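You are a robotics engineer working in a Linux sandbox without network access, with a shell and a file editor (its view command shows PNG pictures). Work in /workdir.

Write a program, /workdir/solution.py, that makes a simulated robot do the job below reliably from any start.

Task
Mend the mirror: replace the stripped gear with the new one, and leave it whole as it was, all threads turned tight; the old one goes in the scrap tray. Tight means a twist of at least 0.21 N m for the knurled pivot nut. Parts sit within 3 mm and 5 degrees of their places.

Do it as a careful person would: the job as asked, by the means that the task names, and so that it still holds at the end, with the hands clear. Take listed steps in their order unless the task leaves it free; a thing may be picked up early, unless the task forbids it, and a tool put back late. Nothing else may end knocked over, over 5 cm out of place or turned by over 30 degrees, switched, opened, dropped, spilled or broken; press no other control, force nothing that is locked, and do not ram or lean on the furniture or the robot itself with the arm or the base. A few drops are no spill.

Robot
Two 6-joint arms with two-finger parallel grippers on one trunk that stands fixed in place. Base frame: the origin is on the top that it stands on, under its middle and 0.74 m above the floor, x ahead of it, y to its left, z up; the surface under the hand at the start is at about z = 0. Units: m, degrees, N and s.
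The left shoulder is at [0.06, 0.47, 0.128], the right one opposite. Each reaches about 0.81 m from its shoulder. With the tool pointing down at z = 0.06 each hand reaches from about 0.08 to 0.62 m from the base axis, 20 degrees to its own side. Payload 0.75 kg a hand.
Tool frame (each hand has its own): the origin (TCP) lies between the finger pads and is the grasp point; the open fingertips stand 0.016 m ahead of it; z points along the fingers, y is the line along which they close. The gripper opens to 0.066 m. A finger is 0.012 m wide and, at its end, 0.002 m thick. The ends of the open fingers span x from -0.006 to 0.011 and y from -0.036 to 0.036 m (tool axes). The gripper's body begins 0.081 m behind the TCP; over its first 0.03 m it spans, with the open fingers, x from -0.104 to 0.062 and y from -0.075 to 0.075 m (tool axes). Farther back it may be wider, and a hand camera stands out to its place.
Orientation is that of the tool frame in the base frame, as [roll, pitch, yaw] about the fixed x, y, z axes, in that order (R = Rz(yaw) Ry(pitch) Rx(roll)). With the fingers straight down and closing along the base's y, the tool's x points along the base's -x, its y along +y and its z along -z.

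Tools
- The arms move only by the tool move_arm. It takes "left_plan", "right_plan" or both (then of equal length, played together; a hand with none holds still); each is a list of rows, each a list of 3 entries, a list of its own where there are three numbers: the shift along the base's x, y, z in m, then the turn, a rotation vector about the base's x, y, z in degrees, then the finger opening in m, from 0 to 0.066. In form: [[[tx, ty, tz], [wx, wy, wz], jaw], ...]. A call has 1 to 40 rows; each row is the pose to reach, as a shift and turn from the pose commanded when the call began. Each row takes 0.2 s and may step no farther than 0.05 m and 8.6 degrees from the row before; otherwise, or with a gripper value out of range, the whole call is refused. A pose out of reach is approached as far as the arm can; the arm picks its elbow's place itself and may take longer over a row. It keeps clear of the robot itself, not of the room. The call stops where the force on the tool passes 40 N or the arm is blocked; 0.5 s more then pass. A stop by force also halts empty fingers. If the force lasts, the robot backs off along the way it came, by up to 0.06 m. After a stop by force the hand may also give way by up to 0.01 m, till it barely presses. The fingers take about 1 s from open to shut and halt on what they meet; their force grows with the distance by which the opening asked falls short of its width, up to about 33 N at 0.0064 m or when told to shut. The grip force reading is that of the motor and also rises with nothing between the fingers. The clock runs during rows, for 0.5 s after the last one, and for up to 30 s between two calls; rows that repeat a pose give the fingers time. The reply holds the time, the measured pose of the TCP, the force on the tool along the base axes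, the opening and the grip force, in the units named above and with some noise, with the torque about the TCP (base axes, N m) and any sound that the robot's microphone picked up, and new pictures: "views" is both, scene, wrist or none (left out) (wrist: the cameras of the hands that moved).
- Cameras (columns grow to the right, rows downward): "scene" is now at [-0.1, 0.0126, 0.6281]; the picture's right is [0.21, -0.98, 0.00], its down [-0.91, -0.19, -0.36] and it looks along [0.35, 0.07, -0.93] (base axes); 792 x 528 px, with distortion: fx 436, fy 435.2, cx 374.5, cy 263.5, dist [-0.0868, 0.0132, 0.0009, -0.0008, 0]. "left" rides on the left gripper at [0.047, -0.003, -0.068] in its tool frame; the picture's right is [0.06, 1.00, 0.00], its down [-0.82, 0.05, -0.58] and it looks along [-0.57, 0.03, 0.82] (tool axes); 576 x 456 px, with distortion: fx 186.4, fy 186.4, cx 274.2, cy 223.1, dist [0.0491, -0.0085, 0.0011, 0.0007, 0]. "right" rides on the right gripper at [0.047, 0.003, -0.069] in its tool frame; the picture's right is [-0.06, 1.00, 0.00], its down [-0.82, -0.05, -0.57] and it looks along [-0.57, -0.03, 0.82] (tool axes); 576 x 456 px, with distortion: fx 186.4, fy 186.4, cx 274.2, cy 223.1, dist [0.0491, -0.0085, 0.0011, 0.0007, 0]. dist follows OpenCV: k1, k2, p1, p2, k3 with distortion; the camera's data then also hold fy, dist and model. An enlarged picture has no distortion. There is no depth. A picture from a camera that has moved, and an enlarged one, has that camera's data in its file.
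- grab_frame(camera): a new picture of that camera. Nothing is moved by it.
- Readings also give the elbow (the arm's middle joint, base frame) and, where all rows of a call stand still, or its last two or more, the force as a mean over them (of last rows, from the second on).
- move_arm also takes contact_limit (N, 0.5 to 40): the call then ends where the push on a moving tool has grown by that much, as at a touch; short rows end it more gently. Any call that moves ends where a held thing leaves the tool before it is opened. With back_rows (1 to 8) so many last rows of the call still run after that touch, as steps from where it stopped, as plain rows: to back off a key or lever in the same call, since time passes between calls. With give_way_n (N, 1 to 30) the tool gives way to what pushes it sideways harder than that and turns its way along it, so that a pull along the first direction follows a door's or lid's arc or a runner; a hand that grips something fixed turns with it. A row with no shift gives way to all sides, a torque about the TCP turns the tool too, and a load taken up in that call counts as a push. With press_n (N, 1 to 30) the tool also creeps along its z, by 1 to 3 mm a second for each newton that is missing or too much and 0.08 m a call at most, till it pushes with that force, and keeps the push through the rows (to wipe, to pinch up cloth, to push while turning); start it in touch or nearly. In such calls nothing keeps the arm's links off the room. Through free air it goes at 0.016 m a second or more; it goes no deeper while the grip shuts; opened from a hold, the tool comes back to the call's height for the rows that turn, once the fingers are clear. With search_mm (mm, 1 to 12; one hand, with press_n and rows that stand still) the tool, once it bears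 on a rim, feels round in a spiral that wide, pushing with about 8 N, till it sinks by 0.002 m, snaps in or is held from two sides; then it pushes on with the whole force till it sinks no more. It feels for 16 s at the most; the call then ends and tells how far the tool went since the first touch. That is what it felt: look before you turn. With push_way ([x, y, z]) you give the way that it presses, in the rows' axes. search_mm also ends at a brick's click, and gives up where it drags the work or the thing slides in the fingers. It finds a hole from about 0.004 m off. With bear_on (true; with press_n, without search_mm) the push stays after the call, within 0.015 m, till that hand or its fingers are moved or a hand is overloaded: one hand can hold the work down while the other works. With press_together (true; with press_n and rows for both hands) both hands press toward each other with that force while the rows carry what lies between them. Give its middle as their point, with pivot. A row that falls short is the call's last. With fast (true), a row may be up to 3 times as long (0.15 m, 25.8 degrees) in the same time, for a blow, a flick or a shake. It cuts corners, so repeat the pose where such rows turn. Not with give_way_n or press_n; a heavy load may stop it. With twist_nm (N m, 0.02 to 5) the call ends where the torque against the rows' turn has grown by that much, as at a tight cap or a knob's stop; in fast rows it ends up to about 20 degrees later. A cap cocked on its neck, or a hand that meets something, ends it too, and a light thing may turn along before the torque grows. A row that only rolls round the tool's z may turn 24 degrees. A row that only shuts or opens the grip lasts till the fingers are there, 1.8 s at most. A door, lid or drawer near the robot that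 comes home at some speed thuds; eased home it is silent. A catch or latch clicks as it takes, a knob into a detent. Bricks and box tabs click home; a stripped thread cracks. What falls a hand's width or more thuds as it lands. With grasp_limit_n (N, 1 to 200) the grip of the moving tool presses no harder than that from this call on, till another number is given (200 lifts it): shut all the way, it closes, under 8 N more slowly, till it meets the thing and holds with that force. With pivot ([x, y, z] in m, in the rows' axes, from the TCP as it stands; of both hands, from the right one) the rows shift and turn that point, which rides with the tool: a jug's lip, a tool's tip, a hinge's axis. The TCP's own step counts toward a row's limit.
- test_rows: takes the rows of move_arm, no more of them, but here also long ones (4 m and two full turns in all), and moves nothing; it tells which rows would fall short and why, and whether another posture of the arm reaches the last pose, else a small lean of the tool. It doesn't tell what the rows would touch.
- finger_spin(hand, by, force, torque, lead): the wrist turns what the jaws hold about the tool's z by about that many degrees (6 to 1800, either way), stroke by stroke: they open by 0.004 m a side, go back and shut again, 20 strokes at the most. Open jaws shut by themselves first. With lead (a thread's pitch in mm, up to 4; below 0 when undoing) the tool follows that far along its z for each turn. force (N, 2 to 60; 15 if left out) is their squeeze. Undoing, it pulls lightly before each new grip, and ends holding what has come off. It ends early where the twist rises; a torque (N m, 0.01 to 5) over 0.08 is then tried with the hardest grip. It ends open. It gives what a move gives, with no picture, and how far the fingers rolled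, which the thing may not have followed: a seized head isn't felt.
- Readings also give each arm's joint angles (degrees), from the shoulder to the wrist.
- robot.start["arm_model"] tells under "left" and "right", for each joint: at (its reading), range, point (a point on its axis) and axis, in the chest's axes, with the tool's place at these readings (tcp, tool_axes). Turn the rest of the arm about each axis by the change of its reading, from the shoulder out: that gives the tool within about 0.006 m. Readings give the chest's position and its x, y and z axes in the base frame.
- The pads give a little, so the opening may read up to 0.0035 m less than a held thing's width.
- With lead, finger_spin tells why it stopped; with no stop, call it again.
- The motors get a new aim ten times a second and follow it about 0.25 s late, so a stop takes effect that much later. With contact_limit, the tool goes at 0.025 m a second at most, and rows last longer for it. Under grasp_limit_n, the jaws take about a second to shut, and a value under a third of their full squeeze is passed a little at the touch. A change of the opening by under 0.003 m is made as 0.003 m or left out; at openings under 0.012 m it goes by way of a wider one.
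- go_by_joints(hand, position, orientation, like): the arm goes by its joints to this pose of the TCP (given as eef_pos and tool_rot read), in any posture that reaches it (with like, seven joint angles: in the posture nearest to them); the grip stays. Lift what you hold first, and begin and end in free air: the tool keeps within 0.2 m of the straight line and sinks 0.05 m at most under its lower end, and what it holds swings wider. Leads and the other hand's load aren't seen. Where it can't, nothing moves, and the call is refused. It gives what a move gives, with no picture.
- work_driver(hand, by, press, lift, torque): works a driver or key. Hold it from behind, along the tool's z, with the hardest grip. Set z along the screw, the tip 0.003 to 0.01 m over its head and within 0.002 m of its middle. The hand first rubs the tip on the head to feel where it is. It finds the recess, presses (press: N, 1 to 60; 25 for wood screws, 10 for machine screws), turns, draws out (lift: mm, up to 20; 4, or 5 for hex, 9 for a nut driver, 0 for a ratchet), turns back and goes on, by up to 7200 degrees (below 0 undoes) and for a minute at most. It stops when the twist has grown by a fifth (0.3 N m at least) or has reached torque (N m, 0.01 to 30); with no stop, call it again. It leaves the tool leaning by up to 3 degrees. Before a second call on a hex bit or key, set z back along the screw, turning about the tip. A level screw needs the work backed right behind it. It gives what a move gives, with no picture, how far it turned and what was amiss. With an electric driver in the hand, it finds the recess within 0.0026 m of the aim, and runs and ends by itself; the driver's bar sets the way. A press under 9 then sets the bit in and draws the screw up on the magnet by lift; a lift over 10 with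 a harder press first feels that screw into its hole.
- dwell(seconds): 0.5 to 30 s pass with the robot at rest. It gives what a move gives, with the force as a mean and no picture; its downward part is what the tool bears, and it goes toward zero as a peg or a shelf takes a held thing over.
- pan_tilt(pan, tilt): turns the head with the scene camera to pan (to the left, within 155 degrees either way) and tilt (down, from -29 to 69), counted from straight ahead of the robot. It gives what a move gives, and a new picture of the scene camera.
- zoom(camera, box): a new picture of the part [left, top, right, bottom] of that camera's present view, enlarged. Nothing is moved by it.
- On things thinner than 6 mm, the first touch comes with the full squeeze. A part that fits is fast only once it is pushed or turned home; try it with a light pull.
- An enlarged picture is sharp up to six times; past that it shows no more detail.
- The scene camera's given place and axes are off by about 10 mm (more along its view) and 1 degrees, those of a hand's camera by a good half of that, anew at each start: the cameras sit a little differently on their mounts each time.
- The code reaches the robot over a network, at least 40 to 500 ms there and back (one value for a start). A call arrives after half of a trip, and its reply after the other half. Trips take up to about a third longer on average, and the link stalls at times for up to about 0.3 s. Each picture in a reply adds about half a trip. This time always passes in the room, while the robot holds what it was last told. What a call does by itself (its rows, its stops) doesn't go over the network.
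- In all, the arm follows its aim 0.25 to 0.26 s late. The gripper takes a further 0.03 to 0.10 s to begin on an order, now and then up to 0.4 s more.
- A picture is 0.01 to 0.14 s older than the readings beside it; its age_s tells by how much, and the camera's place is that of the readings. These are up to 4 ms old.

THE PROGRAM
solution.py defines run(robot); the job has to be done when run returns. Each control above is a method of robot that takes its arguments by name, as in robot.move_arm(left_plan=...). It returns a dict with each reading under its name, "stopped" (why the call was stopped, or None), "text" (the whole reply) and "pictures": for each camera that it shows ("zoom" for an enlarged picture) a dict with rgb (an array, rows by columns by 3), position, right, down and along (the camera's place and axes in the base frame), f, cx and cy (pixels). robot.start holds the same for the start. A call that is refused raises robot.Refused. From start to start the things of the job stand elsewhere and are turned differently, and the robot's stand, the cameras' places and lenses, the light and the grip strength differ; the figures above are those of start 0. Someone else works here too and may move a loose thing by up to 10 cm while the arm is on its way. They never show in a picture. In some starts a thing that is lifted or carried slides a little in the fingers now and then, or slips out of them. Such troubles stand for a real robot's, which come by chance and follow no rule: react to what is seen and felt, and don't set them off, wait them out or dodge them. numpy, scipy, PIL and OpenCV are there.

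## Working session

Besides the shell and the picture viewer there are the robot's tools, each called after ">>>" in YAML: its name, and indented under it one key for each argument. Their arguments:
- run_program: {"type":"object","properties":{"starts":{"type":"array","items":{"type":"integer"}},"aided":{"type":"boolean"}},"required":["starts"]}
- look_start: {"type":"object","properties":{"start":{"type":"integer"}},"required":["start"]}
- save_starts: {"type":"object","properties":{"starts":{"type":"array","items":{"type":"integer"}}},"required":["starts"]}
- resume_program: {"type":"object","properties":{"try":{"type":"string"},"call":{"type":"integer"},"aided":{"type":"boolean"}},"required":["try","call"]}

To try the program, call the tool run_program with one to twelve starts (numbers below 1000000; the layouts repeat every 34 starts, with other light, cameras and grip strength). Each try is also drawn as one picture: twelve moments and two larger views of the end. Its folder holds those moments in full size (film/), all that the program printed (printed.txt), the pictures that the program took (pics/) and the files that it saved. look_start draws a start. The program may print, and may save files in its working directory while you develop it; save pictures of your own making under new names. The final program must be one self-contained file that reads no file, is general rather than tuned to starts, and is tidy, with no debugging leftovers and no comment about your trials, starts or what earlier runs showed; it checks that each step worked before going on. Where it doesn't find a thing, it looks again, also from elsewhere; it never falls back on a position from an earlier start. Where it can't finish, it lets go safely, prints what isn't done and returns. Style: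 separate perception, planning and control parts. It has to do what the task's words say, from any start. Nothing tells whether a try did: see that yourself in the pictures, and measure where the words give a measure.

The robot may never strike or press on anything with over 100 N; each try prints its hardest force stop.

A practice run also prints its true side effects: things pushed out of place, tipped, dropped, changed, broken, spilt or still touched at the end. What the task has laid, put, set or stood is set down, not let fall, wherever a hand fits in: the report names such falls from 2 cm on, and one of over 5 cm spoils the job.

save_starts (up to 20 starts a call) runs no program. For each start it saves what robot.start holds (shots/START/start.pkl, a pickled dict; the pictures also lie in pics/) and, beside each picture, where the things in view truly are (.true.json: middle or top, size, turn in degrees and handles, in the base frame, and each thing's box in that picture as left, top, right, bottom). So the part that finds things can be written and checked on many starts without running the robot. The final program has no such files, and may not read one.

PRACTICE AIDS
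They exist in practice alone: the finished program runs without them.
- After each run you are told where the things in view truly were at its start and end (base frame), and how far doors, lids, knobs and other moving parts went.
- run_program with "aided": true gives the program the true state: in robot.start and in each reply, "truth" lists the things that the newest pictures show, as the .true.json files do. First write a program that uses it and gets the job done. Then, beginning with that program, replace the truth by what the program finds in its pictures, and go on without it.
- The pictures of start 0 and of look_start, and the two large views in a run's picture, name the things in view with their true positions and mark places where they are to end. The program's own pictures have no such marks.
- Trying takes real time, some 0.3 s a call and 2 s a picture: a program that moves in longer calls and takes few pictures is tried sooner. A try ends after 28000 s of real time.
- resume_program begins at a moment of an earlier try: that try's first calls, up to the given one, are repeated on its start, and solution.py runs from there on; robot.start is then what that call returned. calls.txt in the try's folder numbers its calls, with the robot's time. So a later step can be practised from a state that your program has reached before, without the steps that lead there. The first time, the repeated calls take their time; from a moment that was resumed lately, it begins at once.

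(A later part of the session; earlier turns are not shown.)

```bash
cd /workdir && cat src/f1_lookout.py src/f2_porter.py
```

```text
# ======================================================================================
# The job
# ======================================================================================

class Lookout:
    """Keeps what is known of the bench up to date, with the head's camera and the hands' cameras."""

    TILT = 69
    # How far, in turn and shift, a hand's view of the mirror may differ from what was known of it.
    FROM_OVERVIEW = np.array([0.1 * DEG, 0.1 * DEG, 1.2 * DEG, 0.01, 0.01, 0.0005])
    FROM_OTHER_HAND = np.array([0.4 * DEG, 0.4 * DEG, 0.8 * DEG, 0.002, 0.002, 0.002])

    def __init__(self, link, bench, hands):
        self.link, self.bench, self.hands = link, bench, hands
        self.head_shift = np.zeros(3)

    def head_shot(self, picture):
        return Shot(picture, shifted(Shot.given_frame(picture), self.head_shift))

    def overview(self, pan=0, tilt=TILT):
        shot = self.head_shot(self.link.call("pan_tilt", pan=pan, tilt=tilt)["pictures"]["scene"])
        for hand in self.hands:
            shot.mask_out(*hand.hulls)
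        return shot

    def survey(self):
        """Find the mirror and what stands round it. The mirror's height corrects that of the head's camera."""
        bench = self.bench
        for pan, tilt in ((0, self.TILT), (30, 62), (-30, 62), (0, 50)):
            shot = self.overview(pan, tilt)
            mirror = spot_mirror(shot, bench.mounted)
            if mirror is not None:
                bench.mirror, self.head_shift = levelled(mirror), -mirror[2, 3] * UP
                shot.frame = shifted(shot.frame, self.head_shift)
                board = spot_board(shot, bench.mirror)
                bench.clutter = [] if board is None else [solid.moved(board) for solid in BOARD]
                self.look_round(shot)
                return
        raise Trouble("the mirror is not to be seen")

    def look_round(self, shot=None):
        """See afresh where the table is bare and where the tray stands."""
        bench, shot = self.bench, shot or self.overview()
        self.note_tray(shot)
        table = spot_bare_table(shot, bench.obstacles())
        bench.table = np.where(table == 0, bench.table, table)

    def note_tray(self, shot):
        tray = spot_tray(shot, self.bench.mirror)
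        if tray is not None:
            self.bench.tray = tray
        return tray is not None

    def calibrate(self, hand, at_post):
        """Learn how the hand's camera sits, and from a view of the mirror how the arm's readings are off."""
        bench, known = self.bench, levelled(self.bench.mirror)
        if hand.calibrated:
            return
        position = place(known, 0.28 * UP) if at_post else plan_side_view(hand.chain, known)
        outward = -known[:3, 0] if at_post else position - known[:3, 3]
        hand.go_to_view(position, np.arctan2(outward[1], outward[0]))
        if not hand.calibrate_camera():
            raise Trouble(f"the {hand.name} camera does not show the fingers")
        shot = hand.look(place(known, grid([-0.135, 0.12], [-0.08, 0.08], [0.0, 0.11])))
        fit = find_mirror(shot, known, bench.mounted, 0.03)
        note("find mirror", hand.name, fit, known)
        if fit.support < 0.5:
            raise Trouble(f"the {hand.name} camera does not find the mirror")
        seen = hand.level_by(fit.frame, known, self.FROM_OVERVIEW if at_post else self.FROM_OTHER_HAND)
        if at_post:
            bench.mirror = seen
            self.sight_post(hand)
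            bench.mirror = hand.level_by(bench.mirror, known, self.FROM_OVERVIEW)
            shift = (bench.mirror - known)[:3, 3] * [1, 1, 0]
            self.head_shift += shift
            bench.clutter = [solid.moved(pose(shift)) for solid in bench.clutter]
        hand.calibrated = True

    def sight_post(self, hand, covered=None):
        """Go over the post and refine the mirror's pose from there; returns the closest shot."""
        bench = self.bench
        covered = COVER in bench.mounted if covered is None else covered
        hand.travel(bench.mirror @ hanging([0.016, 0, 0.21] if covered else [0, 0, 0.18], np.pi))
        shots = [hand.look(place(bench.mirror, grid([-0.10, 0.10], [-0.065, 0.065], [0.01, 0.09])), past_load=True)]
        if not covered:
            shots.append(hand.see(raised(bench.mirror, 0.07), 0.028, 0.075))
        fit = fit_mirror(shots, bench.mirror, bench.mounted)
        note("sight post", "", fit, bench.mirror)
        if fit.support < 0.4:
            raise Trouble("the hand's camera has lost the mirror")
        bench.mirror = fit.frame
        return shots[-1]

    def view_from_hand(self, hand, place_, heading, height):
        hand.go_to_view(np.r_[place_[:2], height], heading)
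        return hand.look(), hand.look

    def view_from_head(self):
        shot = self.overview()
        self.look_round(shot)
        return shot, lambda points: self.head_shot(
            self.link.call("zoom", camera="scene", box=zoom_box(shot, points))["pictures"]["zoom"])

    def views(self, last_seen):
        """Wide shots of the table, each with the means to enlarge a part of it."""
        hands = sorted((hand for hand in self.hands if hand.load is None), key=lambda hand: hand.resting)
        if last_seen is not None and hands:
            self.calibrate(hands[0], at_post=False)
            yield self.view_from_hand(hands[0], last_seen[:3, 3], heading_of(hands[0].pose), 0.26)
        yield self.view_from_head()
        for hand in hands:
            self.calibrate(hand, at_post=False)
            side = np.sign(hand.chain.shoulder[1])
            for x, y, heading in ((0.30, 0.08, 90), (0.30, 0.30, 90), (0.03, 0.24, 180), (0.20, 0.20, 0)):
                yield self.view_from_hand(hand, np.array([x, side * y, 0]), side * heading * DEG, 0.30)

    def search(self, part):
        """Look for a part where it was last seen, and then all over the table."""
        bench = self.bench
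        for shot, enlarge in self.views(bench.last_seen.get(part)):
            for guess in spot_likely_places(shot, part, bench.obstacles())[:5]:
                close = enlarge(place(guess, space_over(part.body.half[0] + 0.03, part.height)))
                fit = find_part(close, part, guess, 0.025)
                note("search", part.name, fit, guess, guess[:3, 3])
                if fit.support > 0.6:
                    bench.lying[part] = bench.standing(fit.frame)
                    return
        raise Trouble(f"the {part.name} is not to be found")


class Porter:
    """Moves parts about on the table."""

    def __init__(self, bench, lookout):
        self.bench, self.lookout = bench, lookout

    def set_down(self, hand, tool):
        """Stand the load where it is at this pose of the tool, and draw the hand away."""
        part = hand.load
        hand.line_to(raised(tool, 0.022))
        hand.settle(raised(tool, 0.012), 0.002, 1)
        height = hand.feel_down(raised(tool, -0.024)) - 0.024
        note("rest", part.name, height)
        if not -0.018 < height < 0.010:
            raise Trouble(f"the {part.name} found no flat place to stand on")
        hand.relax()
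        self.bench.lying[part] = self.bench.standing(hand.let_go(part.parting))
        hand.rise(part.height + 0.015)

    def park(self, hand, taker=None, leans=UPRIGHT_ONLY, or_anywhere=False):
        """Stand the load on bare table, where this hand or another can take it again."""
        self.lookout.look_round()
        plan = partial(plan_parking, self.bench, hand.chain, hand.load, hand.grip)
        choice = plan(taker and taker.chain, leans)
        if choice.room < GOOD_ROOM and or_anywhere:
            choice = plan()
        elif choice.room < GOOD_ROOM and hand.load is OLD_GEAR and taker and COVER in self.bench.mounted:
            on_cover = plan_handover_on_cover(self.bench, hand.chain, hand.load, hand.grip, taker.chain)
            choice = max(choice, on_cover, key=lambda option: option.room)
        if choice.room < LEAST_ROOM:
            raise Trouble(f"there is no room on the table for the {hand.load.name}")
        tool = choice.tool
        frame = tool @ hand.grip
        hand.travel(raised(tool, 0.04))
        hand.see_load()
        self.set_down(hand, frame @ inverse(hand.grip))

    def choose_grasp(self, part, *ways):
        """The first of these ways, each a hand and its leans, that gives a good grasp of a part, and the tool's pose."""
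        bench = self.bench
        for least_room in (FAIR_ROOM, LEAST_ROOM, 0.001):
            for way in ways:
                hand, leans = way
                hand.jaw = part.opening
                grasps = plan_grasps(hand.chain, part, bench.lying[part], bench.obstacles(part), leans)
                tool = hand.first_in_reach(grasps, least_room)
                if tool is not None:
                    return way, tool
        bench.lose(part)
        raise Trouble(f"no hand can get at the {part.name}")

    def pick_up(self, hand, part, tool):
        """Take a part from where it stands, looking at it twice on the way down to a pose of the tool."""
        bench = self.bench
        self.lookout.calibrate(hand, at_post=False)
        hand.jaw = part.opening
        hand.travel(lifted(hand.chain, tool, tool[2, 3] + 0.09))
        for within in (0.025, 0.008):
            frame = bench.lying[part]
            fit = find_part(hand.see(frame, part.body.half[0] + within, part.height), part, frame, within)
            note("find", part.name, fit, frame)
            if fit.support < 0.5:
                bench.lose(part)
                raise Trouble(f"the {part.name} is not where it was")
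            bench.lying[part] = upright(fit.frame[:3, 3], heading_of(fit.frame if part is COVER else frame))
            tool = bench.lying[part] @ inverse(frame) @ tool
            if clearances(hand.chain, [hand.chain.joints(tool)], hand.shape, bench.obstacles(part))[0] < 0.001:
                raise Trouble(f"the hand has no room at the {part.name}")
            hand.line_to(raised(tool, part.height - part.grip_height + 0.012))
        hand.line_to(tool, 0.008)
        hand.settle(tool, 0.0008, 2)
        hand.close_on(part, upright(fit.frame[:3, 3], heading_of(fit.frame)))
        del bench.lying[part]
        hand.rise(0.025)
        hand.see_load()

    def fetch(self, hand, part, leans=UPRIGHT_ONLY):
        """Get a part into this hand; where it cannot take it as it stands, it is first moved to a better place."""
        direct, carrier = (hand, leans), hand.partner
        if carrier.load is not part:
            way, tool = self.choose_grasp(part, direct, (hand, ANY_LEAN), (hand.partner, ANY_LEAN))
            carrier = way[0]
            self.pick_up(carrier, part, tool)
            if way is direct:
                return
        self.park(carrier, hand, leans)
        self.pick_up(hand, part, self.choose_grasp(part, direct)[1])

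    def tool_over_tray(self, hand):
        tool = hand.first_in_reach(plan_scrapping(self.bench, hand.chain, hand.load, hand.grip), 0.001)
        if tool is None:
            raise Trouble("there is no room for the hand over the tray")
        return tool

    def lay_in_tray(self, hand):
        """Lay the load in the tray, which is looked at again from right above, and see that it lies there."""
        bench, part = self.bench, hand.load
        self.lookout.look_round()
        for _ in range(4):
            if bench.tray is None:
                break
            expected, tool = bench.tray, self.tool_over_tray(hand)
            hand.travel(lifted(hand.chain, tool, 0.12))
            if not self.lookout.note_tray(hand.look(past_load=True)):
                bench.tray = None
                hand.rest()
                self.lookout.look_round()
            elif length((bench.tray - expected)[:3, 3]) < 0.025:
                hand.see_load()
                tool = self.tool_over_tray(hand)
                hand.travel(raised(tool, 0.05))
                self.set_down(hand, tool)
                return self.check_in_tray(hand, part)
        raise Trouble("the scrap tray is not to be found")

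    def check_in_tray(self, hand, part):
        bench = self.bench
        hand.rise(0.07)
        self.lookout.note_tray(hand.look())
        bench.lose(part)
        guess = bench.last_seen[part]
        fit = find_part(hand.see(guess, part.radius + 0.025, part.height), part, guess, 0.025)
        inside = place(inverse(bench.tray), fit.frame[:3, 3])
        note("in tray", fit, guess, inside)
        if fit.support < 0.5 or np.any(abs(inside) > TRAY.half - [0.012, 0.012, 0.0]):
            raise Trouble(f"the {part.name} is not to be seen in the tray")
```

```bash
cd /workdir && cat src/f3_fitter.py src/g_repair.py dev/rec.py
```

```text
class Fitter:
    """Works at the post with one hand."""

    PITCH = 0.00175
    NUT_FREE = 0.127
    NUT_OPENING = 0.042
    LIGHT_GRIP = 18
    AIMED_TWIST, LEAST_TWIST = 0.30, 0.235
    HOPS = [np.zeros(3)] + [about_z(angle) @ [0.002, 0, 0] for angle in np.array([0, 180, 60, 240, 120, 300]) * DEG]

    def __init__(self, hand, bench, lookout):
        self.hand, self.bench, self.lookout = hand, bench, lookout

    def frame_at(self, part, height):
        """A part's pose at a height on the post."""
        return self.bench.mirror @ raised(part.mounted, height - part.seat)

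    @property
    def load_height(self):
        return (inverse(self.bench.mirror) @ self.hand.pose @ self.hand.grip)[2, 3]

    def sight(self, part):
        """Look down on the post with open fingers; returns the height at which the part shows on it, or None."""
        self.hand.jaw = part.opening
        shot = self.lookout.sight_post(self.hand, covered=part is COVER)
        return height_on_post(shot, self.bench.mirror, part)

    # ---- Taking parts off

    def take_off(self, part):
        hand = self.hand
        height = self.sight(part) or part.seat
        frame = self.frame_at(part, height)
        tool = frame @ tool_on(part, np.pi)
        hand.line_to(raised(tool, part.height - part.grip_height + 0.006), 0.015)
        hand.line_to(tool, 0.01)
        if part is NUT:
            self.unscrew(height)
        else:
            hand.settle(tool, 0.0008, 2)
            hand.close_on(part, frame)
        self.bench.mounted.remove(part)
        hand.rise(POST_TOP + 0.014 - self.load_height, 0.008)
        hand.see_load()

    def regrip_nut(self, roll, height, force):
        """Let go of the nut, turn the hand to a roll angle, and take the nut again."""
        hand, frame = self.hand, self.frame_at(NUT, height)
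        if hand.load is not None:
            hand.let_go(self.NUT_OPENING)
        hand.roll_to(roll)
        hand.settle(frame @ tool_on(NUT, heading_of(inverse(frame) @ hand.pose)), 0.0008, 2)
        hand.close_on(NUT, frame, force)

    def nut_comes_up(self):
        """Whether the held nut follows a light pull."""
        hand, start = self.hand, self.hand.pose
        hand.line_to(raised(start, 0.006), 0.003, free=False)
        risen = hand.pose[2, 3] - start[2, 3]
        note("pull", risen, hand.push)
        if risen < 0.0035:
            hand.relax()
        return risen >= 0.0035

    def unscrew(self, height):
        hand = self.hand
        low, high = plan_strokes(hand.chain, hand.pose, self.bench.obstacles(NUT))
        for _ in range(int(12 * 2 * np.pi / (high - low))):
            self.regrip_nut(high, height, hand.FULL_GRIP)
            hand.roll_to(low)
            if hand.twist > -0.22:
                height = min(self.NUT_FREE, height + (high - low) / (2 * np.pi) * self.PITCH)
            hand.grip = inverse(hand.pose) @ self.frame_at(NUT, height)
            note("stroke", height, hand.twist, quiet=True)
            if height > self.NUT_FREE - 0.002 and self.nut_comes_up():
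                return
        raise Trouble("the nut does not come off")

    # ---- Putting parts on

    def tool_for(self, height):
        """The tool's pose that has its load on the post at a height."""
        part, held = self.hand.load, inverse(self.hand.grip)
        heading = 0.0 if part is COVER else np.pi - heading_of(held)
        return self.frame_at(part, height) @ upright([0, 0, 0], heading) @ held

    def holds_squarely(self):
        """Whether the load sits in the fingers well enough to be put on."""
        part, held = self.hand.load, inverse(self.hand.grip)
        miss = difference(held, tool_on(part, heading_of(held)))
        slack = 1.0 if part is NUT else 2.0
        note("square", miss)
        return length(miss[3:5]) < 0.002 * slack and -0.0025 < miss[5] < 0.003 * slack and tilt_of(held) < 4 * DEG * slack

    def bring_over_post(self):
        hand = self.hand
        hand.travel(self.tool_for(POST_TOP + 0.014))
        hand.see_load()
        return self.holds_squarely()

    def feed_down(self, start, end):
        """Lower the load over the post to a height, trying to the sides where it is held up."""
        hand, height = self.hand, start
        for hop in self.HOPS:
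            above = shifted(self.tool_for(height), hop)
            hand.line_to(above, 0.012)
            hand.settle(above, 0.0005, 4)
            hand.feel_down(shifted(self.tool_for(end - 0.010), hop), hand.FIRM)
            note("fed", round(1e3 * (self.load_height - end), 1), hand.push, difference(hand.pose, self.tool_for(self.load_height)))
            if self.load_height < end + 0.0035:
                return
            height = self.load_height + 0.004
        raise Trouble(f"the {hand.load.name} does not go down the post")

    def put_on(self, part):
        hand, heard = self.hand, len(self.hand.link.sounds)
        if part is NUT:
            self.feed_down(POST_TOP + 0.004, self.NUT_FREE)
            self.screw_on()
        else:
            self.feed_down(0.078 if part is COVER else POST_TOP + 0.004, part.seat)
            hand.relax()
            self.bench.mounted.append(part)
        hand.let_go()
        self.withdraw(part)
        if self.sight(part) not in (None, part.seat):
            raise Trouble(f"the {part.name} is not down on its seat")
        if part is COVER and "snap" not in hand.link.sounds[heard:]:
            self.press_cover()

    def withdraw(self, part):
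        """Draw the open fingers up along the post, clear of a part on it."""
        hand = self.hand
        clear = self.frame_at(part, max(POST_TOP, part.seat + part.height) + 0.012)
        hand.line_to(clear @ tool_on(NUT, heading_of(inverse(clear) @ hand.pose)), 0.015)

    def screw_on(self):
        """Start the nut under a light push, run it down with a light grip, and tighten it.

        On the seated nut the light grip slips: the twist rises, or the hand strays from the post.
        """
        hand = self.hand
        low, high = plan_strokes(hand.chain, hand.pose, self.bench.obstacles())
        hand.roll_to(high)
        self.bench.mounted.append(NUT)
        height, idle = self.NUT_FREE, [0.04] * 3
        hand.relax()
        while height > NUT.seat - 3 * self.PITCH:
            self.regrip_nut(low, max(height, NUT.seat), self.LIGHT_GRIP)
            centred = hand.pose
            steps = 1 if height > NUT.seat + 2 * self.PITCH else int(np.ceil((high - low) / (44 * DEG)))
            for _ in range(steps):
                hand.roll_by((high - low) / steps)
                height -= (high - low) / steps / (2 * np.pi) * self.PITCH
                note("run", height, hand.twist, length((hand.pose - centred)[:2, 3]))
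                if hand.twist > np.median(idle) + 0.09 or length((hand.pose - centred)[:2, 3]) > 0.003:
                    if self.tighten(low, max(height, NUT.seat), np.median(idle)):
                        return
                    break
                idle.append(hand.twist)
        raise Trouble("the nut does not get tight")

    def tighten(self, roll, height, idle):
        """Turn the nut on in small steps with the full grip; returns whether it took the twist that makes it tight."""
        hand, peak, held = self.hand, 0.0, 0.0
        self.regrip_nut(roll, height, hand.FULL_GRIP)
        for step in range(16):
            hand.roll_by(2 * DEG)
            peak = max(peak, hand.twist - idle)
            if hand.twist - idle > self.LEAST_TWIST:
                held = max(held, hand.steady_twist() - idle)
            note("tighten", hand.twist - idle, held, float(idle))
            if held > self.AIMED_TWIST or (step > 2 and peak < 0.1):
                break
        return held > self.LEAST_TWIST

    def press_cover(self):
        """Press on the cover with the fingertips until it snaps home."""
        hand, heard = self.hand, len(self.hand.link.sounds)
        hand.jaw = 0.016
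        for along in (0.004, 0.028, -0.020):
            top = self.frame_at(COVER, COVER.seat) @ hanging([along, 0, COVER.height + TIP_AHEAD], np.pi)
            hand.line_to(raised(top, 0.008))
            for depth in np.arange(0.0, 0.024, 0.002):
                hand.lower_to(raised(top, -depth))
                if "snap" in hand.link.sounds[heard:] or hand.push > 32:
                    break
            note("pressed", float(depth), hand.push)
            hand.line_to(raised(top, 0.008), 0.006)
            if "snap" in hand.link.sounds[heard:] and self.sight(COVER) == COVER.seat:
                return
        raise Trouble("the cover does not snap home")


class Repair:
    """The steps of the repair. Each picks up from wherever a failed attempt has left things."""

    ATTEMPTS = 6

    def __init__(self, robot):
        self.link, self.bench = Link(robot), Bench()
        self.hands = [Hand(self.link, name, self.bench) for name in ("left", "right")]
        self.hands[0].partner, self.hands[1].partner = self.hands[::-1]
        self.lookout = Lookout(self.link, self.bench, self.hands)
        self.porter = Porter(self.bench, self.lookout)
        self.fitter = None

    def steps(self):
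        yield "look over the bench", self.get_ready
        for part in (COVER, NUT, SPRING, RING, OLD_GEAR):
            yield f"take off the {part.name}", partial(self.remove, part)
        for part in (NEW_GEAR, RING, SPRING, NUT, COVER):
            yield f"put on the {part.name}", partial(self.install, part)
        yield "lay the stripped gear in the scrap tray", self.scrap
        yield "clear the hands", self.stand_clear

    def get_ready(self):
        if self.fitter is None:
            self.lookout.survey()
            hand = min(self.hands, key=lambda hand: place(inverse(self.bench.mirror), hand.chain.shoulder)[0])
            self.fitter = Fitter(hand, self.bench, self.lookout)
        self.lookout.calibrate(self.fitter.hand, at_post=True)
        self.lookout.search(NEW_GEAR)

    def locate(self, part):
        """Make sure that a part's whereabouts are known; one that fell may have come down on the post."""
        bench = self.bench
        if part in bench.mounted or part in bench.lying or any(hand.load is part for hand in self.hands):
            return
        if length((bench.last_seen[part] - bench.mirror)[:2, 3]) < 0.04 and self.fitter.sight(part):
            bench.mounted.append(part)
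        else:
            self.lookout.search(part)

    def remove(self, part):
        hand = self.fitter.hand
        self.locate(part)
        if part in self.bench.mounted:
            self.fitter.take_off(part)
        if hand.load is part:
            self.porter.park(hand, self.scrapper if part is OLD_GEAR else None, ANY_LEAN, or_anywhere=True)

    @property
    def scrapper(self):
        """The hand on the tray's side."""
        if self.bench.tray is None:
            return self.fitter.hand.partner
        return min(self.hands, key=lambda hand: length(hand.chain.shoulder - self.bench.tray[:3, 3]))

    def scrap(self):
        hand = self.scrapper
        self.locate(OLD_GEAR)
        if hand.load is None:
            self.porter.fetch(hand, OLD_GEAR, ANY_LEAN)
        self.porter.lay_in_tray(hand)

    def install(self, part):
        hand = self.fitter.hand
        self.locate(part)
        if part in self.bench.mounted:
            self.fitter.take_off(part)
        if hand.load is None:
            self.porter.fetch(hand, part)
        if not self.fitter.bring_over_post():
            self.porter.park(hand)
            raise Trouble(f"the {part.name} sat askew in the fingers")
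        self.fitter.put_on(part)

    def stand_clear(self):
        for hand in self.hands:
            hand.rest()

    def back_off(self):
        """Draw the hands straight up from whatever they were at; a part that is on the post stays there."""
        for hand in self.hands:
            if not hand.resting:
                hand.anchor()
                if hand.load in self.bench.mounted:
                    hand.let_go()
                over_post = length((hand.pose - self.bench.mirror)[:2, 3]) < 0.05
                hand.rise(max(0.0, (0.22 if over_post else 0.12) - hand.pose[2, 3]))

    def attempt(self, step):
        for attempts_left in reversed(range(self.ATTEMPTS)):
            try:
                if attempts_left < self.ATTEMPTS - 1 and self.bench.mirror is not None:
                    self.back_off()
                return step()
            except Trouble as trouble:
                note("TROUBLE", trouble)
                if not attempts_left:
                    raise

    def give_up(self):
        """Set down what the hands hold, and take them out of the way."""
        if self.bench.mirror is None:
            return
        with suppress(Trouble):
            self.back_off()
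        for hand in self.hands:
            with suppress(Trouble):
                if hand.load is not None:
                    self.porter.park(hand)
                hand.rest()

    def carry_out(self):
        steps = list(self.steps())
        for index, (name, step) in enumerate(steps):
            mark(self, name, index)
            try:
                self.attempt(step)
            except Trouble as trouble:
                self.give_up()
                print(f"Stopped: {trouble}. Not done: {'; '.join(name for name, _ in steps[index:])}.")
                return
        print("The mirror is mended, and the stripped gear lies in the scrap tray.")


def run(robot):
    Repair(robot).carry_out()


# ---------------- dev recording ----------------
import pickle as _pk, base64 as _b64
np.set_printoptions(precision=4, suppress=True, linewidth=200)
LOG = []; NOTE = []; STATES = {}; TAG = ['']; BASE = [0]
_call = Link.call
def _logged(self, control, **a):
    r = _call(self, control, **a)
    LOG.append((control, a, {k: v for k, v in r.items() if k not in ('pictures', 'text')}, list(r.get('pictures', {}) or {})))
    for k in r:
        if 'out of reach' in k or 'fall short' in k: note('SHORT', control, str(r[k])[:110])
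    if r.get('stopped'): note('STOP', str(r['stopped'])[:150])
    if r.get('heard'): note('SOUND', r['heard'])
    return r
Link.call = _logged
_look = Arm.look
def _looked(self, *a, **k):
    s = _look(self, *a, **k); s.call = len(LOG)
    NOTE.append(dict(call=len(LOG), arm=self.name, frame=s.frame.copy(), mount=self.mount.copy(), given=self.given_mount.copy(), gap=self.gap, offsets=self.offsets.copy(), tag=TAG[0], truth=self.link.readings.get('truth'),
        load=self.load and self.load.name, grip=None if self.load is None else self.grip.copy(), mirror=self.bench.mirror, mounted=[p.name for p in self.bench.mounted], lying={p.name: f for p, f in self.bench.lying.items()}))
    return s
Arm.look = _looked
def dump(): _pk.dump((LOG, NOTE), open('log.pkl', 'wb')); _pk.dump(STATES, open('states.pkl', 'wb'))
def fmt(d): return '%s deg %s mm' % (np.degrees(d[:3]).round(1), (d[3:] * 1e3).round(1))
def truth(link, name):
    for r in [link.robot.start] + [l[2] for l in LOG][::-1][:0]:
        pass
    for r in [l[2] for l in LOG][::-1] + [link.robot.start]:
        for t in r.get('truth') or []:
            if t['name'].endswith(name): return t
FULL = []
def note(*a, quiet=False):
    out = []; a = list(a)
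    while a:
        x = a.pop(0)
        if isinstance(x, Fit): out.append('%.2f/%d' % (x.support, x.seen)); out.append(fmt(difference(x.frame, a.pop(0))) if a else '')
        elif isinstance(x, np.ndarray) and x.shape == (6,): out.append(fmt(x))
        elif isinstance(x, float): out.append('%.4f' % x)
        else: out.append(str(x))
    line = '[%d] ' % (len(LOG) + BASE[0]) + ' '.join(out); FULL.append(line)
    if out[0] == 'TROUBLE': print(TAG[0], line)
_PARTS = {p.name: p for p in (OLD_GEAR, NEW_GEAR, RING, SPRING, NUT, COVER)}
_KEYS = ('aim', 'jaw', 'offsets', 'sag', 'mount', 'grip', 'anchored', 'resting', 'calibrated')
def mark(job, tag, index=0):
    b = job.bench; TAG[0] = tag; FULL.append('== %s call %d t %s' % (tag, len(LOG) + BASE[0], job.link.readings['clock']))
    if job.fitter is None: return
    STATES[len(LOG) + BASE[0]] = _pk.dumps(dict(index=index, fitter=job.fitter.hand.name, mirror=b.mirror, tray=b.tray, clutter=[(s.frame, s.half, s.round, s.bevel) for s in b.clutter], table=b.table.astype(np.int8),
        mounted=[p.name for p in b.mounted], lying={p.name: f for p, f in b.lying.items()},
        hands=[dict({k: getattr(h, k) for k in _KEYS}, load=h.load and h.load.name) for h in job.hands]))
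def restore(job, call, text):
    d = _pk.loads(_b64.b64decode(text)); b = job.bench; BASE[0] = call
    b.mirror, b.tray, b.clutter, b.table = d['mirror'], d['tray'], [Solid(*s) for s in d['clutter']], d['table'].astype(int)
    b.mounted = [_PARTS[n] for n in d['mounted']]; b.lying = {_PARTS[n]: f for n, f in d['lying'].items()}
    for h, s in zip(job.hands, d['hands']):
        h.__dict__.update(s); h.load = s['load'] and _PARTS[s['load']]
        if h.name == d['fitter']: job.fitter = Fitter(h, b, job.lookout)
    return d['index']
def run(robot):
    job = Repair(robot)
    try:
        if 'RESUME' in globals():
            index = restore(job, *RESUME); steps = list(job.steps()); job.steps = lambda: steps[index:globals().get('UNTIL')]
        job.carry_out()
    finally:
        dump(); open('notes.txt', 'w').write('\n'.join(FULL) + '\n')
```

View /workdir/runs/025_start11/film.png

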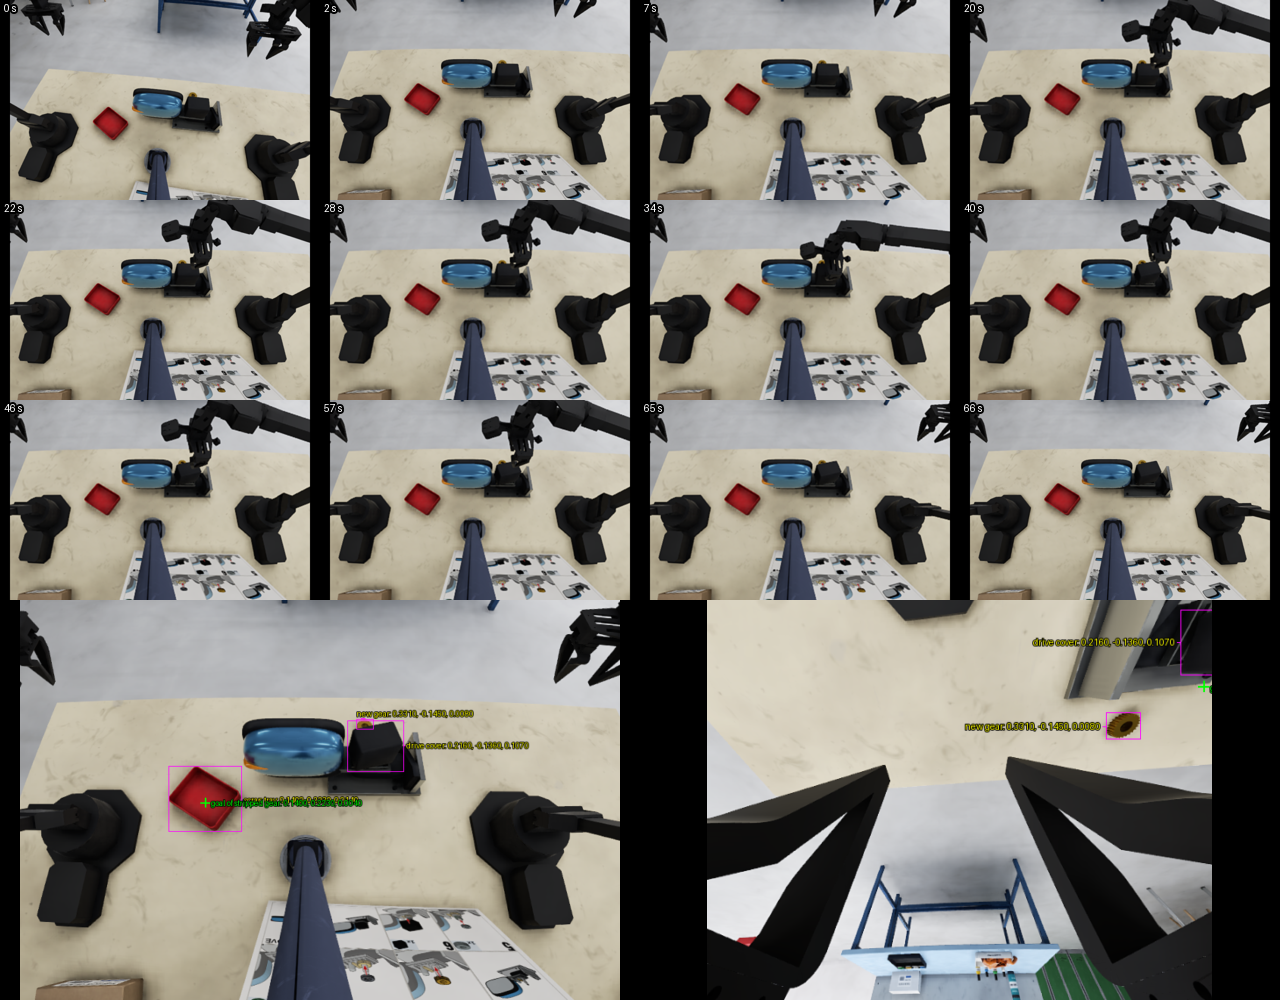

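```bash
cd /workdir && cat runs/025_start11/notes.txt | cut -c1-200; cat dev/show.py; cat dev/ld.py
```

```text
== look over the bench call 2 t 0.0
[3] spot mirror [0.85, 0.22]
[3] spot board [0.39, 0.8]
[3] spot tray 0.9727
[11] find mirror right 0.87/287 [2.5 0.6 3.2] deg [-9.  21.2 -1.4] mm
[11] offsets [-0.9, -0.3, -0.0, -1.6, 2.2, 1.0]
[13] sight post  0.91/235 [ 0.3 -0.1  0.1] deg [1.  0.6 0.5] mm
[13] offsets [-0.9, -0.2, 0.0, -1.6, 2.4, 1.0]
[14] spot tray 0.9727
[17] search new gear 0.92/144 [ 0.2  0.3 12.4] deg [-0.1  1.4  0.7] mm [ 0.3346 -0.1576  0.    ]
== take off the drive cover call 17 t 24.6
[19] sight post  0.91/208 [-0. -0. -0.] deg [ 0.3  0.2 -0.1] mm
[19] on post drive cover 1.2687 0.1000
[25] STOP stopped in row 13 (right hand): the held thing left the tool; the commanded pose is now the measured one
[25] SOUND pop
[26] TROUBLE the drive cover slipped from the fingers
[30] sight post  0.33/321 [-0.2  0.4 -0. ] deg [-0.   0.1 -0.6] mm
[30] TROUBLE the hand's camera has lost the mirror
[34] sight post  0.35/327 [-0.1  0.1  0. ] deg [ 0.1  0.1 -0.5] mm
[34] TROUBLE the hand's camera has lost the mirror
[38] sight post  0.34/326 [-0.2  0.1  0. ] deg [-0.1  0.1 -0.3] mm
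[38] TROUBLE the hand's camera has lost the mirror
[42] sight post  0.34/325 [-0.2  0.1 -0. ] deg [-0.  -0.1 -0.3] mm
[42] TROUBLE the hand's camera has lost the mirror
[46] sight post  0.34/324 [-0.2  0.4 -0. ] deg [ 0.   0.  -0.3] mm
[46] TROUBLE the hand's camera has lost the mirror
from ld import *
run=sys.argv[1]; LOG,NOTE=pickle.load(open(f'/workdir/runs/{run}/log.pkl','rb')); base=int(sys.argv[2]); rng=[tuple(map(int,a.split('-'))) for a in sys.argv[3:]]
aim={}; 
for i,(c,a,r,p) in enumerate(LOG):
    n=i+1+base
    if c!='move_arm' and c not in('finger_spin','dwell'): continue
    h='left' if 'left_plan' in a or a.get('hand')=='left' else 'right'
    if any(lo<=n<=hi for lo,hi in rng):
        rows=a.get(h+'_plan',[[[0]*3,[0]*3,0]]); last=rows[-1]
        print(n,'t%.1f'%r['clock'],len(rows),'d',(np.array(last[0])*1e3).round(1),np.round(last[1],1),'p',(np.array(r[h+'_eef_pos'])*1e3).round(1),'F',r[h+'_contact_force'],'T',r[h+'_ft_torque'][2],'g',r[h+'_finger_gap'],r[h+'_gripper_force'],'roll',r[h+'_joint angles'][-1],{k:v for k,v in a.items() if 'plan' not in k} or '',(r['stopped'] or '')[:40])
"""load src modules into one namespace + dev helpers"""
import glob,json,pickle,sys,time
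for _f in sorted(glob.glob('/workdir/src/*.py')): exec(compile(open(_f).read(),_f,'exec'))
np.set_printoptions(precision=4,suppress=True,linewidth=180)
def pic(path):
    j=json.load(open(path+'.json')); j['rgb']=cv2.imread(path+'.png')[:,:,::-1].copy(); return j
def rpy(v): return Rotation.from_euler('xyz',v,degrees=True).as_matrix()
def canvas(shot,scale=1,gamma=.7):
    im=(255*(shot.rgb/255.)**gamma).astype(np.uint8); im[~shot.free]=im[~shot.free]//2+np.array([60,0,60],np.uint8)
    return cv2.resize(im,None,fx=scale,fy=scale,interpolation=cv2.INTER_CUBIC)
def dots(im,px,scale=1,col=(0,255,0),r=1):
    for p in px:
        if abs(p).max()<5000: cv2.circle(im,tuple(np.round(((p+.5)*scale-.5)*16).astype(int).tolist()),int(16*r),col,-1,cv2.LINE_AA,4)
    return im
def sheet(ims,cols,path='/tmp/m.png',labels=None):
    h=max(i.shape[0] for i in ims); w=max(i.shape[1] for i in ims); rows=-(-len(ims)//cols); S=np.zeros((rows*h,cols*w,3),np.uint8)
    for k,i in enumerate(ims):
        if labels: cv2.putText(i,str(labels[k]),(4,14),cv2.FONT_HERSHEY_SIMPLEX,.45,(0,255,255),1,cv2.LINE_AA)
        S[k//cols*h:k//cols*h+i.shape[0],k%cols*w:k%cols*w+i.shape[1]]=i
    cv2.imwrite(path,S[:,:,::-1])
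def fmt(d): return '%s deg %s mm'%(np.degrees(d[:3]).round(2),(d[3:]*1e3).round(1))
def load(run):
    "shots taken through Arm.look in a recorded run (matched from the end of the pics folder)"
    LOG,NOTE=pickle.load(open(f'/workdir/runs/{run}/log.pkl','rb')); files=sorted(glob.glob(f'/workdir/runs/{run}/pics/*.png'))
    calls=[i+1 for i,(c,a,r,pics) in enumerate(LOG) for _ in pics]; byc=dict(zip(calls,files[-len(calls):])); out=[]
    for n in NOTE:
        s=Shot(pic(byc[n['call']][:-4]),n['frame']); s.tool=n['frame']@inverse(n['mount']); mask_fingers(s,s.tool,n['gap']); s.n=n; s.name=byc[n['call']].split('/')[-1][:-4]; out.append(s)
    return out
def overlay(s,outline_of,frame,scale=1):
    O,px,n=visible_edges(s,outline_of,frame); im=canvas(s,scale)
    if len(O):
        off,st=s.edges_near(px,n,O[:,6],2); ok=(st>.02)&(abs(off)<1.2); dots(im,px[ok],scale); dots(im,px[~ok],scale,(255,0,0))
    return im
PARTS={p.name:p for p in(OLD_GEAR,NEW_GEAR,RING,SPRING,NUT,COVER)}
def by_call(run,base=0): return {s.n['call']+base:s for s in load(run)}
QUIET=[False]
def note(*a,quiet=False):
    if not QUIET[0] and not quiet: print('  ',*[('%.2f/%d'%(x.support,x.seen) if isinstance(x,Fit) else '' if isinstance(x,np.ndarray) else '%.4f'%x if isinstance(x,float) else x) for x in a],end='')
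```

```bash
cd /workdir && python3 dev/show.py 025_start11 0 20-30; echo; cat runs/025_start10/notes.txt | cut -c1-200 | head -20; echo; grep -v -E 'feel|stroke|\] run |spot tray' runs/025_start2/notes.txt | sed -n '/put on the pivot nut/,/put on the drive/p' | cut -c1-180 | head -40; python3 dev/show.py 025_start2 0 318-330
```

```text
20 t30.8 8 d [  0.5   2.3 -47.5] [-0.1  0.1 -0.2] p [ 209.8 -129.3  161.8] F [-0.7, -0.7, -0.2] T -0.02 g 0.066 0.0 roll -27.2  
21 t32.6 6 d [  0.8   0.7 -34.5] [-0.2 -0.  -0.2] p [ 210.  -130.4  128.2] F [-0.6, -1.4, -0.7] T -0.01 g 0.066 0.0 roll -27.4  
22 t33.8 3 d [ 0.3  0.8 -0.7] [-0.  0. -0.] p [ 210.1 -130.2  126.3] F [-1.2, -3.2, -0.1] T -0.01 g 0.066 0.1 roll -27.4  
23 t35.0 3 d [0.3 0.6 0.3] [ 0.1 -0.1 -0. ] p [ 210.6 -129.1  126.4] F [0.5, -0.5, 0.7] T 0.01 g 0.066 0.1 roll -27.4  
24 t36.7 1 d [0. 0. 0.] [0. 0. 0.] p [ 210.1 -128.5  126.3] F [0.9, 1.8, 0.0] T 0.0 g 0.055 32.9 roll -27.4 {'grasp_limit_n': 200} 
25 t40.0 13 d [-1.6 -0.5 83.2] [0.1 0.1 0.6] p [ 209.6 -128.   208.7] F [0.9, 0.8, 1.1] T 0.0 g 0.0 21.1 roll -27.5  stopped in row 13 (right hand): the held
26 t41.6 1 d [0. 0. 0.] [0. 0. 0.] p [ 209.7 -128.   208.7] F [0.3, 0.5, 1.5] T 0.02 g 0.066 0.1 roll -27.5  
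28 t43.6 3 d [-0.1 -0.1 10.2] [0.  0.  0.1] p [ 209.6 -128.4  217.6] F [-1.7, -4.0, -4.0] T 0.02 g 0.066 0.0 roll -27.5  
29 t44.8 3 d [ 1.2 -2.2 -9.6] [-0.  -0.1 -0.4] p [ 210.3 -128.5  209.4] F [1.2, 2.4, -0.3] T -0.02 g 0.066 0.1 roll -27.4  

== look over the bench call 2 t 0.0
[3] spot mirror [0.8, 0.2]
[3] spot board [0.43, 0.83]
[3] spot tray 0.9616
[3] TROUBLE there is no room for the hand to look from
[7] TROUBLE there is no room for the hand to look from
[11] TROUBLE there is no room for the hand to look from
[15] TROUBLE there is no room for the hand to look from
[19] TROUBLE there is no room for the hand to look from
[23] TROUBLE there is no room for the hand to look from

== put on the pivot nut call 315 t 446.5
[317] find pivot nut 0.92/198 [0.6 0.2 0. ] deg [0.5 0.7 1.8] mm
[319] find pivot nut 0.72/197 [0.4 0.4 0. ] deg [-0.5 -0.8 -0.6] mm
[324] load pivot nut 0.74/156 [-0.  1.  0.] deg [-0.2  0.5 -0.4] mm
[325] STOP stopped in row 7 (left hand): the held thing left the tool; the commanded pose is now the measured one
[325] SOUND thud
[326] TROUBLE the pivot nut slipped from the fingers
[331] search pivot nut 0.34/192 [-0.2 -1.7 -0.2] deg [ 32.3 -11.5 -11.7] mm [0.2629 0.1689 0.    ]
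[332] search pivot nut 0.50/70 [-0.7  0.3 -0. ] deg [ -1.  -26.9  -1.2] mm [ 0.2756 -0.211   0.    ]
[333] search pivot nut 0.54/204 [ 0.3 -1.1  0. ] deg [-18.3   1.1  -7.3] mm [ 0.233  -0.0747  0.    ]
[334] search pivot nut 0.27/203 [ 0.3 -0.2 -0. ] deg [ -3.   -2.  -17.6] mm [0.203 0.113 0.   ]
[335] search pivot nut 0.24/59 [-0.4 -0.  -0. ] deg [ 3.7 15.4 -7.5] mm [0.1212 0.2508 0.    ]
[339] search pivot nut 0.23/201 [ 0.1  0.  -0. ] deg [-25.9  18.1 -15.9] mm [ 0.235  -0.3222  0.    ]
[340] search pivot nut 0.90/67 [-1.3  0.6  0. ] deg [-17.8   2.6  -6.9] mm [-0.0623  0.1709  0.    ]
[342] find pivot nut 0.90/173 [-0.9  0.3  0. ] deg [19.9 25.8  0.9] mm
[344] find pivot nut 0.77/196 [-0.2 -0.8 -0. ] deg [ 1.5 -1.7  0.6] mm
[349] load pivot nut 0.72/152 [-0.1  1.1  0. ] deg [-0.1  0.4 -0.5] mm
[351] load pivot nut 0.70/152 [-0.1 -0.   0. ] deg [0.2 0.  0.1] mm
[351] square [-0.8  0.6 -0. ] deg [-0.5  0.  -0.6] mm
[361] fed 0.5000 16.1000 [-0.8 -0.1 -0.2] deg [-0.3  0.2  0. ] mm
[426] tighten 0.1900 0.0000 0.0400
[427] tighten 0.1400 0.0000 0.0400
[428] tighten 0.0500 0.0000 0.0400
[429] tighten 0.1000 0.0000 0.0400
[430] tighten 0.2000 0.0000 0.0400
[435] tighten 0.1600 0.2075 0.0400
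[440] tighten 0.2000 0.2675 0.0400
[445] tighten 0.2800 0.3350 0.0400
[450] sight post  0.82/586 [-0.  -0.1 -0. ] deg [ 0.2 -0.3 -0.1] mm
[450] on post pivot nut 1.2273 1.1000
== put on the drive cover call 450 t 644.8
318 t454.9 8 d [ -0.1   0.1 -66.7] [ 0.2  0.1 -0.1] p [-47.1 201.2  43.6] F [-0.7, -1.2, -1.1] T 0.0 g 0.0504 0.0 roll -4.3  
320 t456.6 3 d [-0.9 -0.9 -1. ] [ 0.1 -0.1 -0.1] p [-48.6 200.7  42.2] F [1.0, 2.8, -0.1] T 0.04 g 0.0504 0.1 roll -3.6  
321 t458.2 5 d [ -0.1  -0.5 -23.1] [ 0.   0.1 -0.1] p [-48.6 199.7  20.2] F [-0.5, 0.2, 0.5] T 0.01 g 0.0504 0.0 roll -4.4  
322 t459.4 1 d [0. 0. 0.] [0. 0. 0.] p [-48.9 199.2  20.2] F [0.2, 0.6, 0.3] T -0.06 g 0.0306 33.1 roll -4.4 {'grasp_limit_n': 200} 
323 t461.4 7 d [-0.1 -0.7 25.6] [-0.1  0.2  0. ] p [-48.8 198.5  45.2] F [-1.7, -3.6, -0.9] T -0.02 g 0.0306 32.9 roll -4.5  
325 t464.6 27 d [ 192.9 -189.8  124.7] [-0.8  0.1 32.6] p [-48.8 198.2 234.7] F [-2.0, -2.6, 3.3] T 0.03 g 0.0 25.1 roll -4.1  stopped in row 7 (left hand): the held t
326 t466.0 1 d [0. 0. 0.] [0. 0. 0.] p [-48.8 198.2 234.6] F [-1.6, -1.7, -0.2] T 0.05 g 0.0501 0.1 roll -4.2  
328 t468.0 3 d [ 0.1  0.4 -0. ] [ 0.1 -0.   0. ] p [-48.8 198.5 234.7] F [-0.1, -0.7, 0.8] T -0.03 g 0.0501 0.0 roll -4.2  
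329 t469.2 3 d [ 0.9  0.5 24.2] [ 0.1 -0.3  0.1] p [-48.3 199.1 257.3] F [2.1, 4.4, -3.9] T 0.02 g 0.066 0.0 roll -4.0  
```

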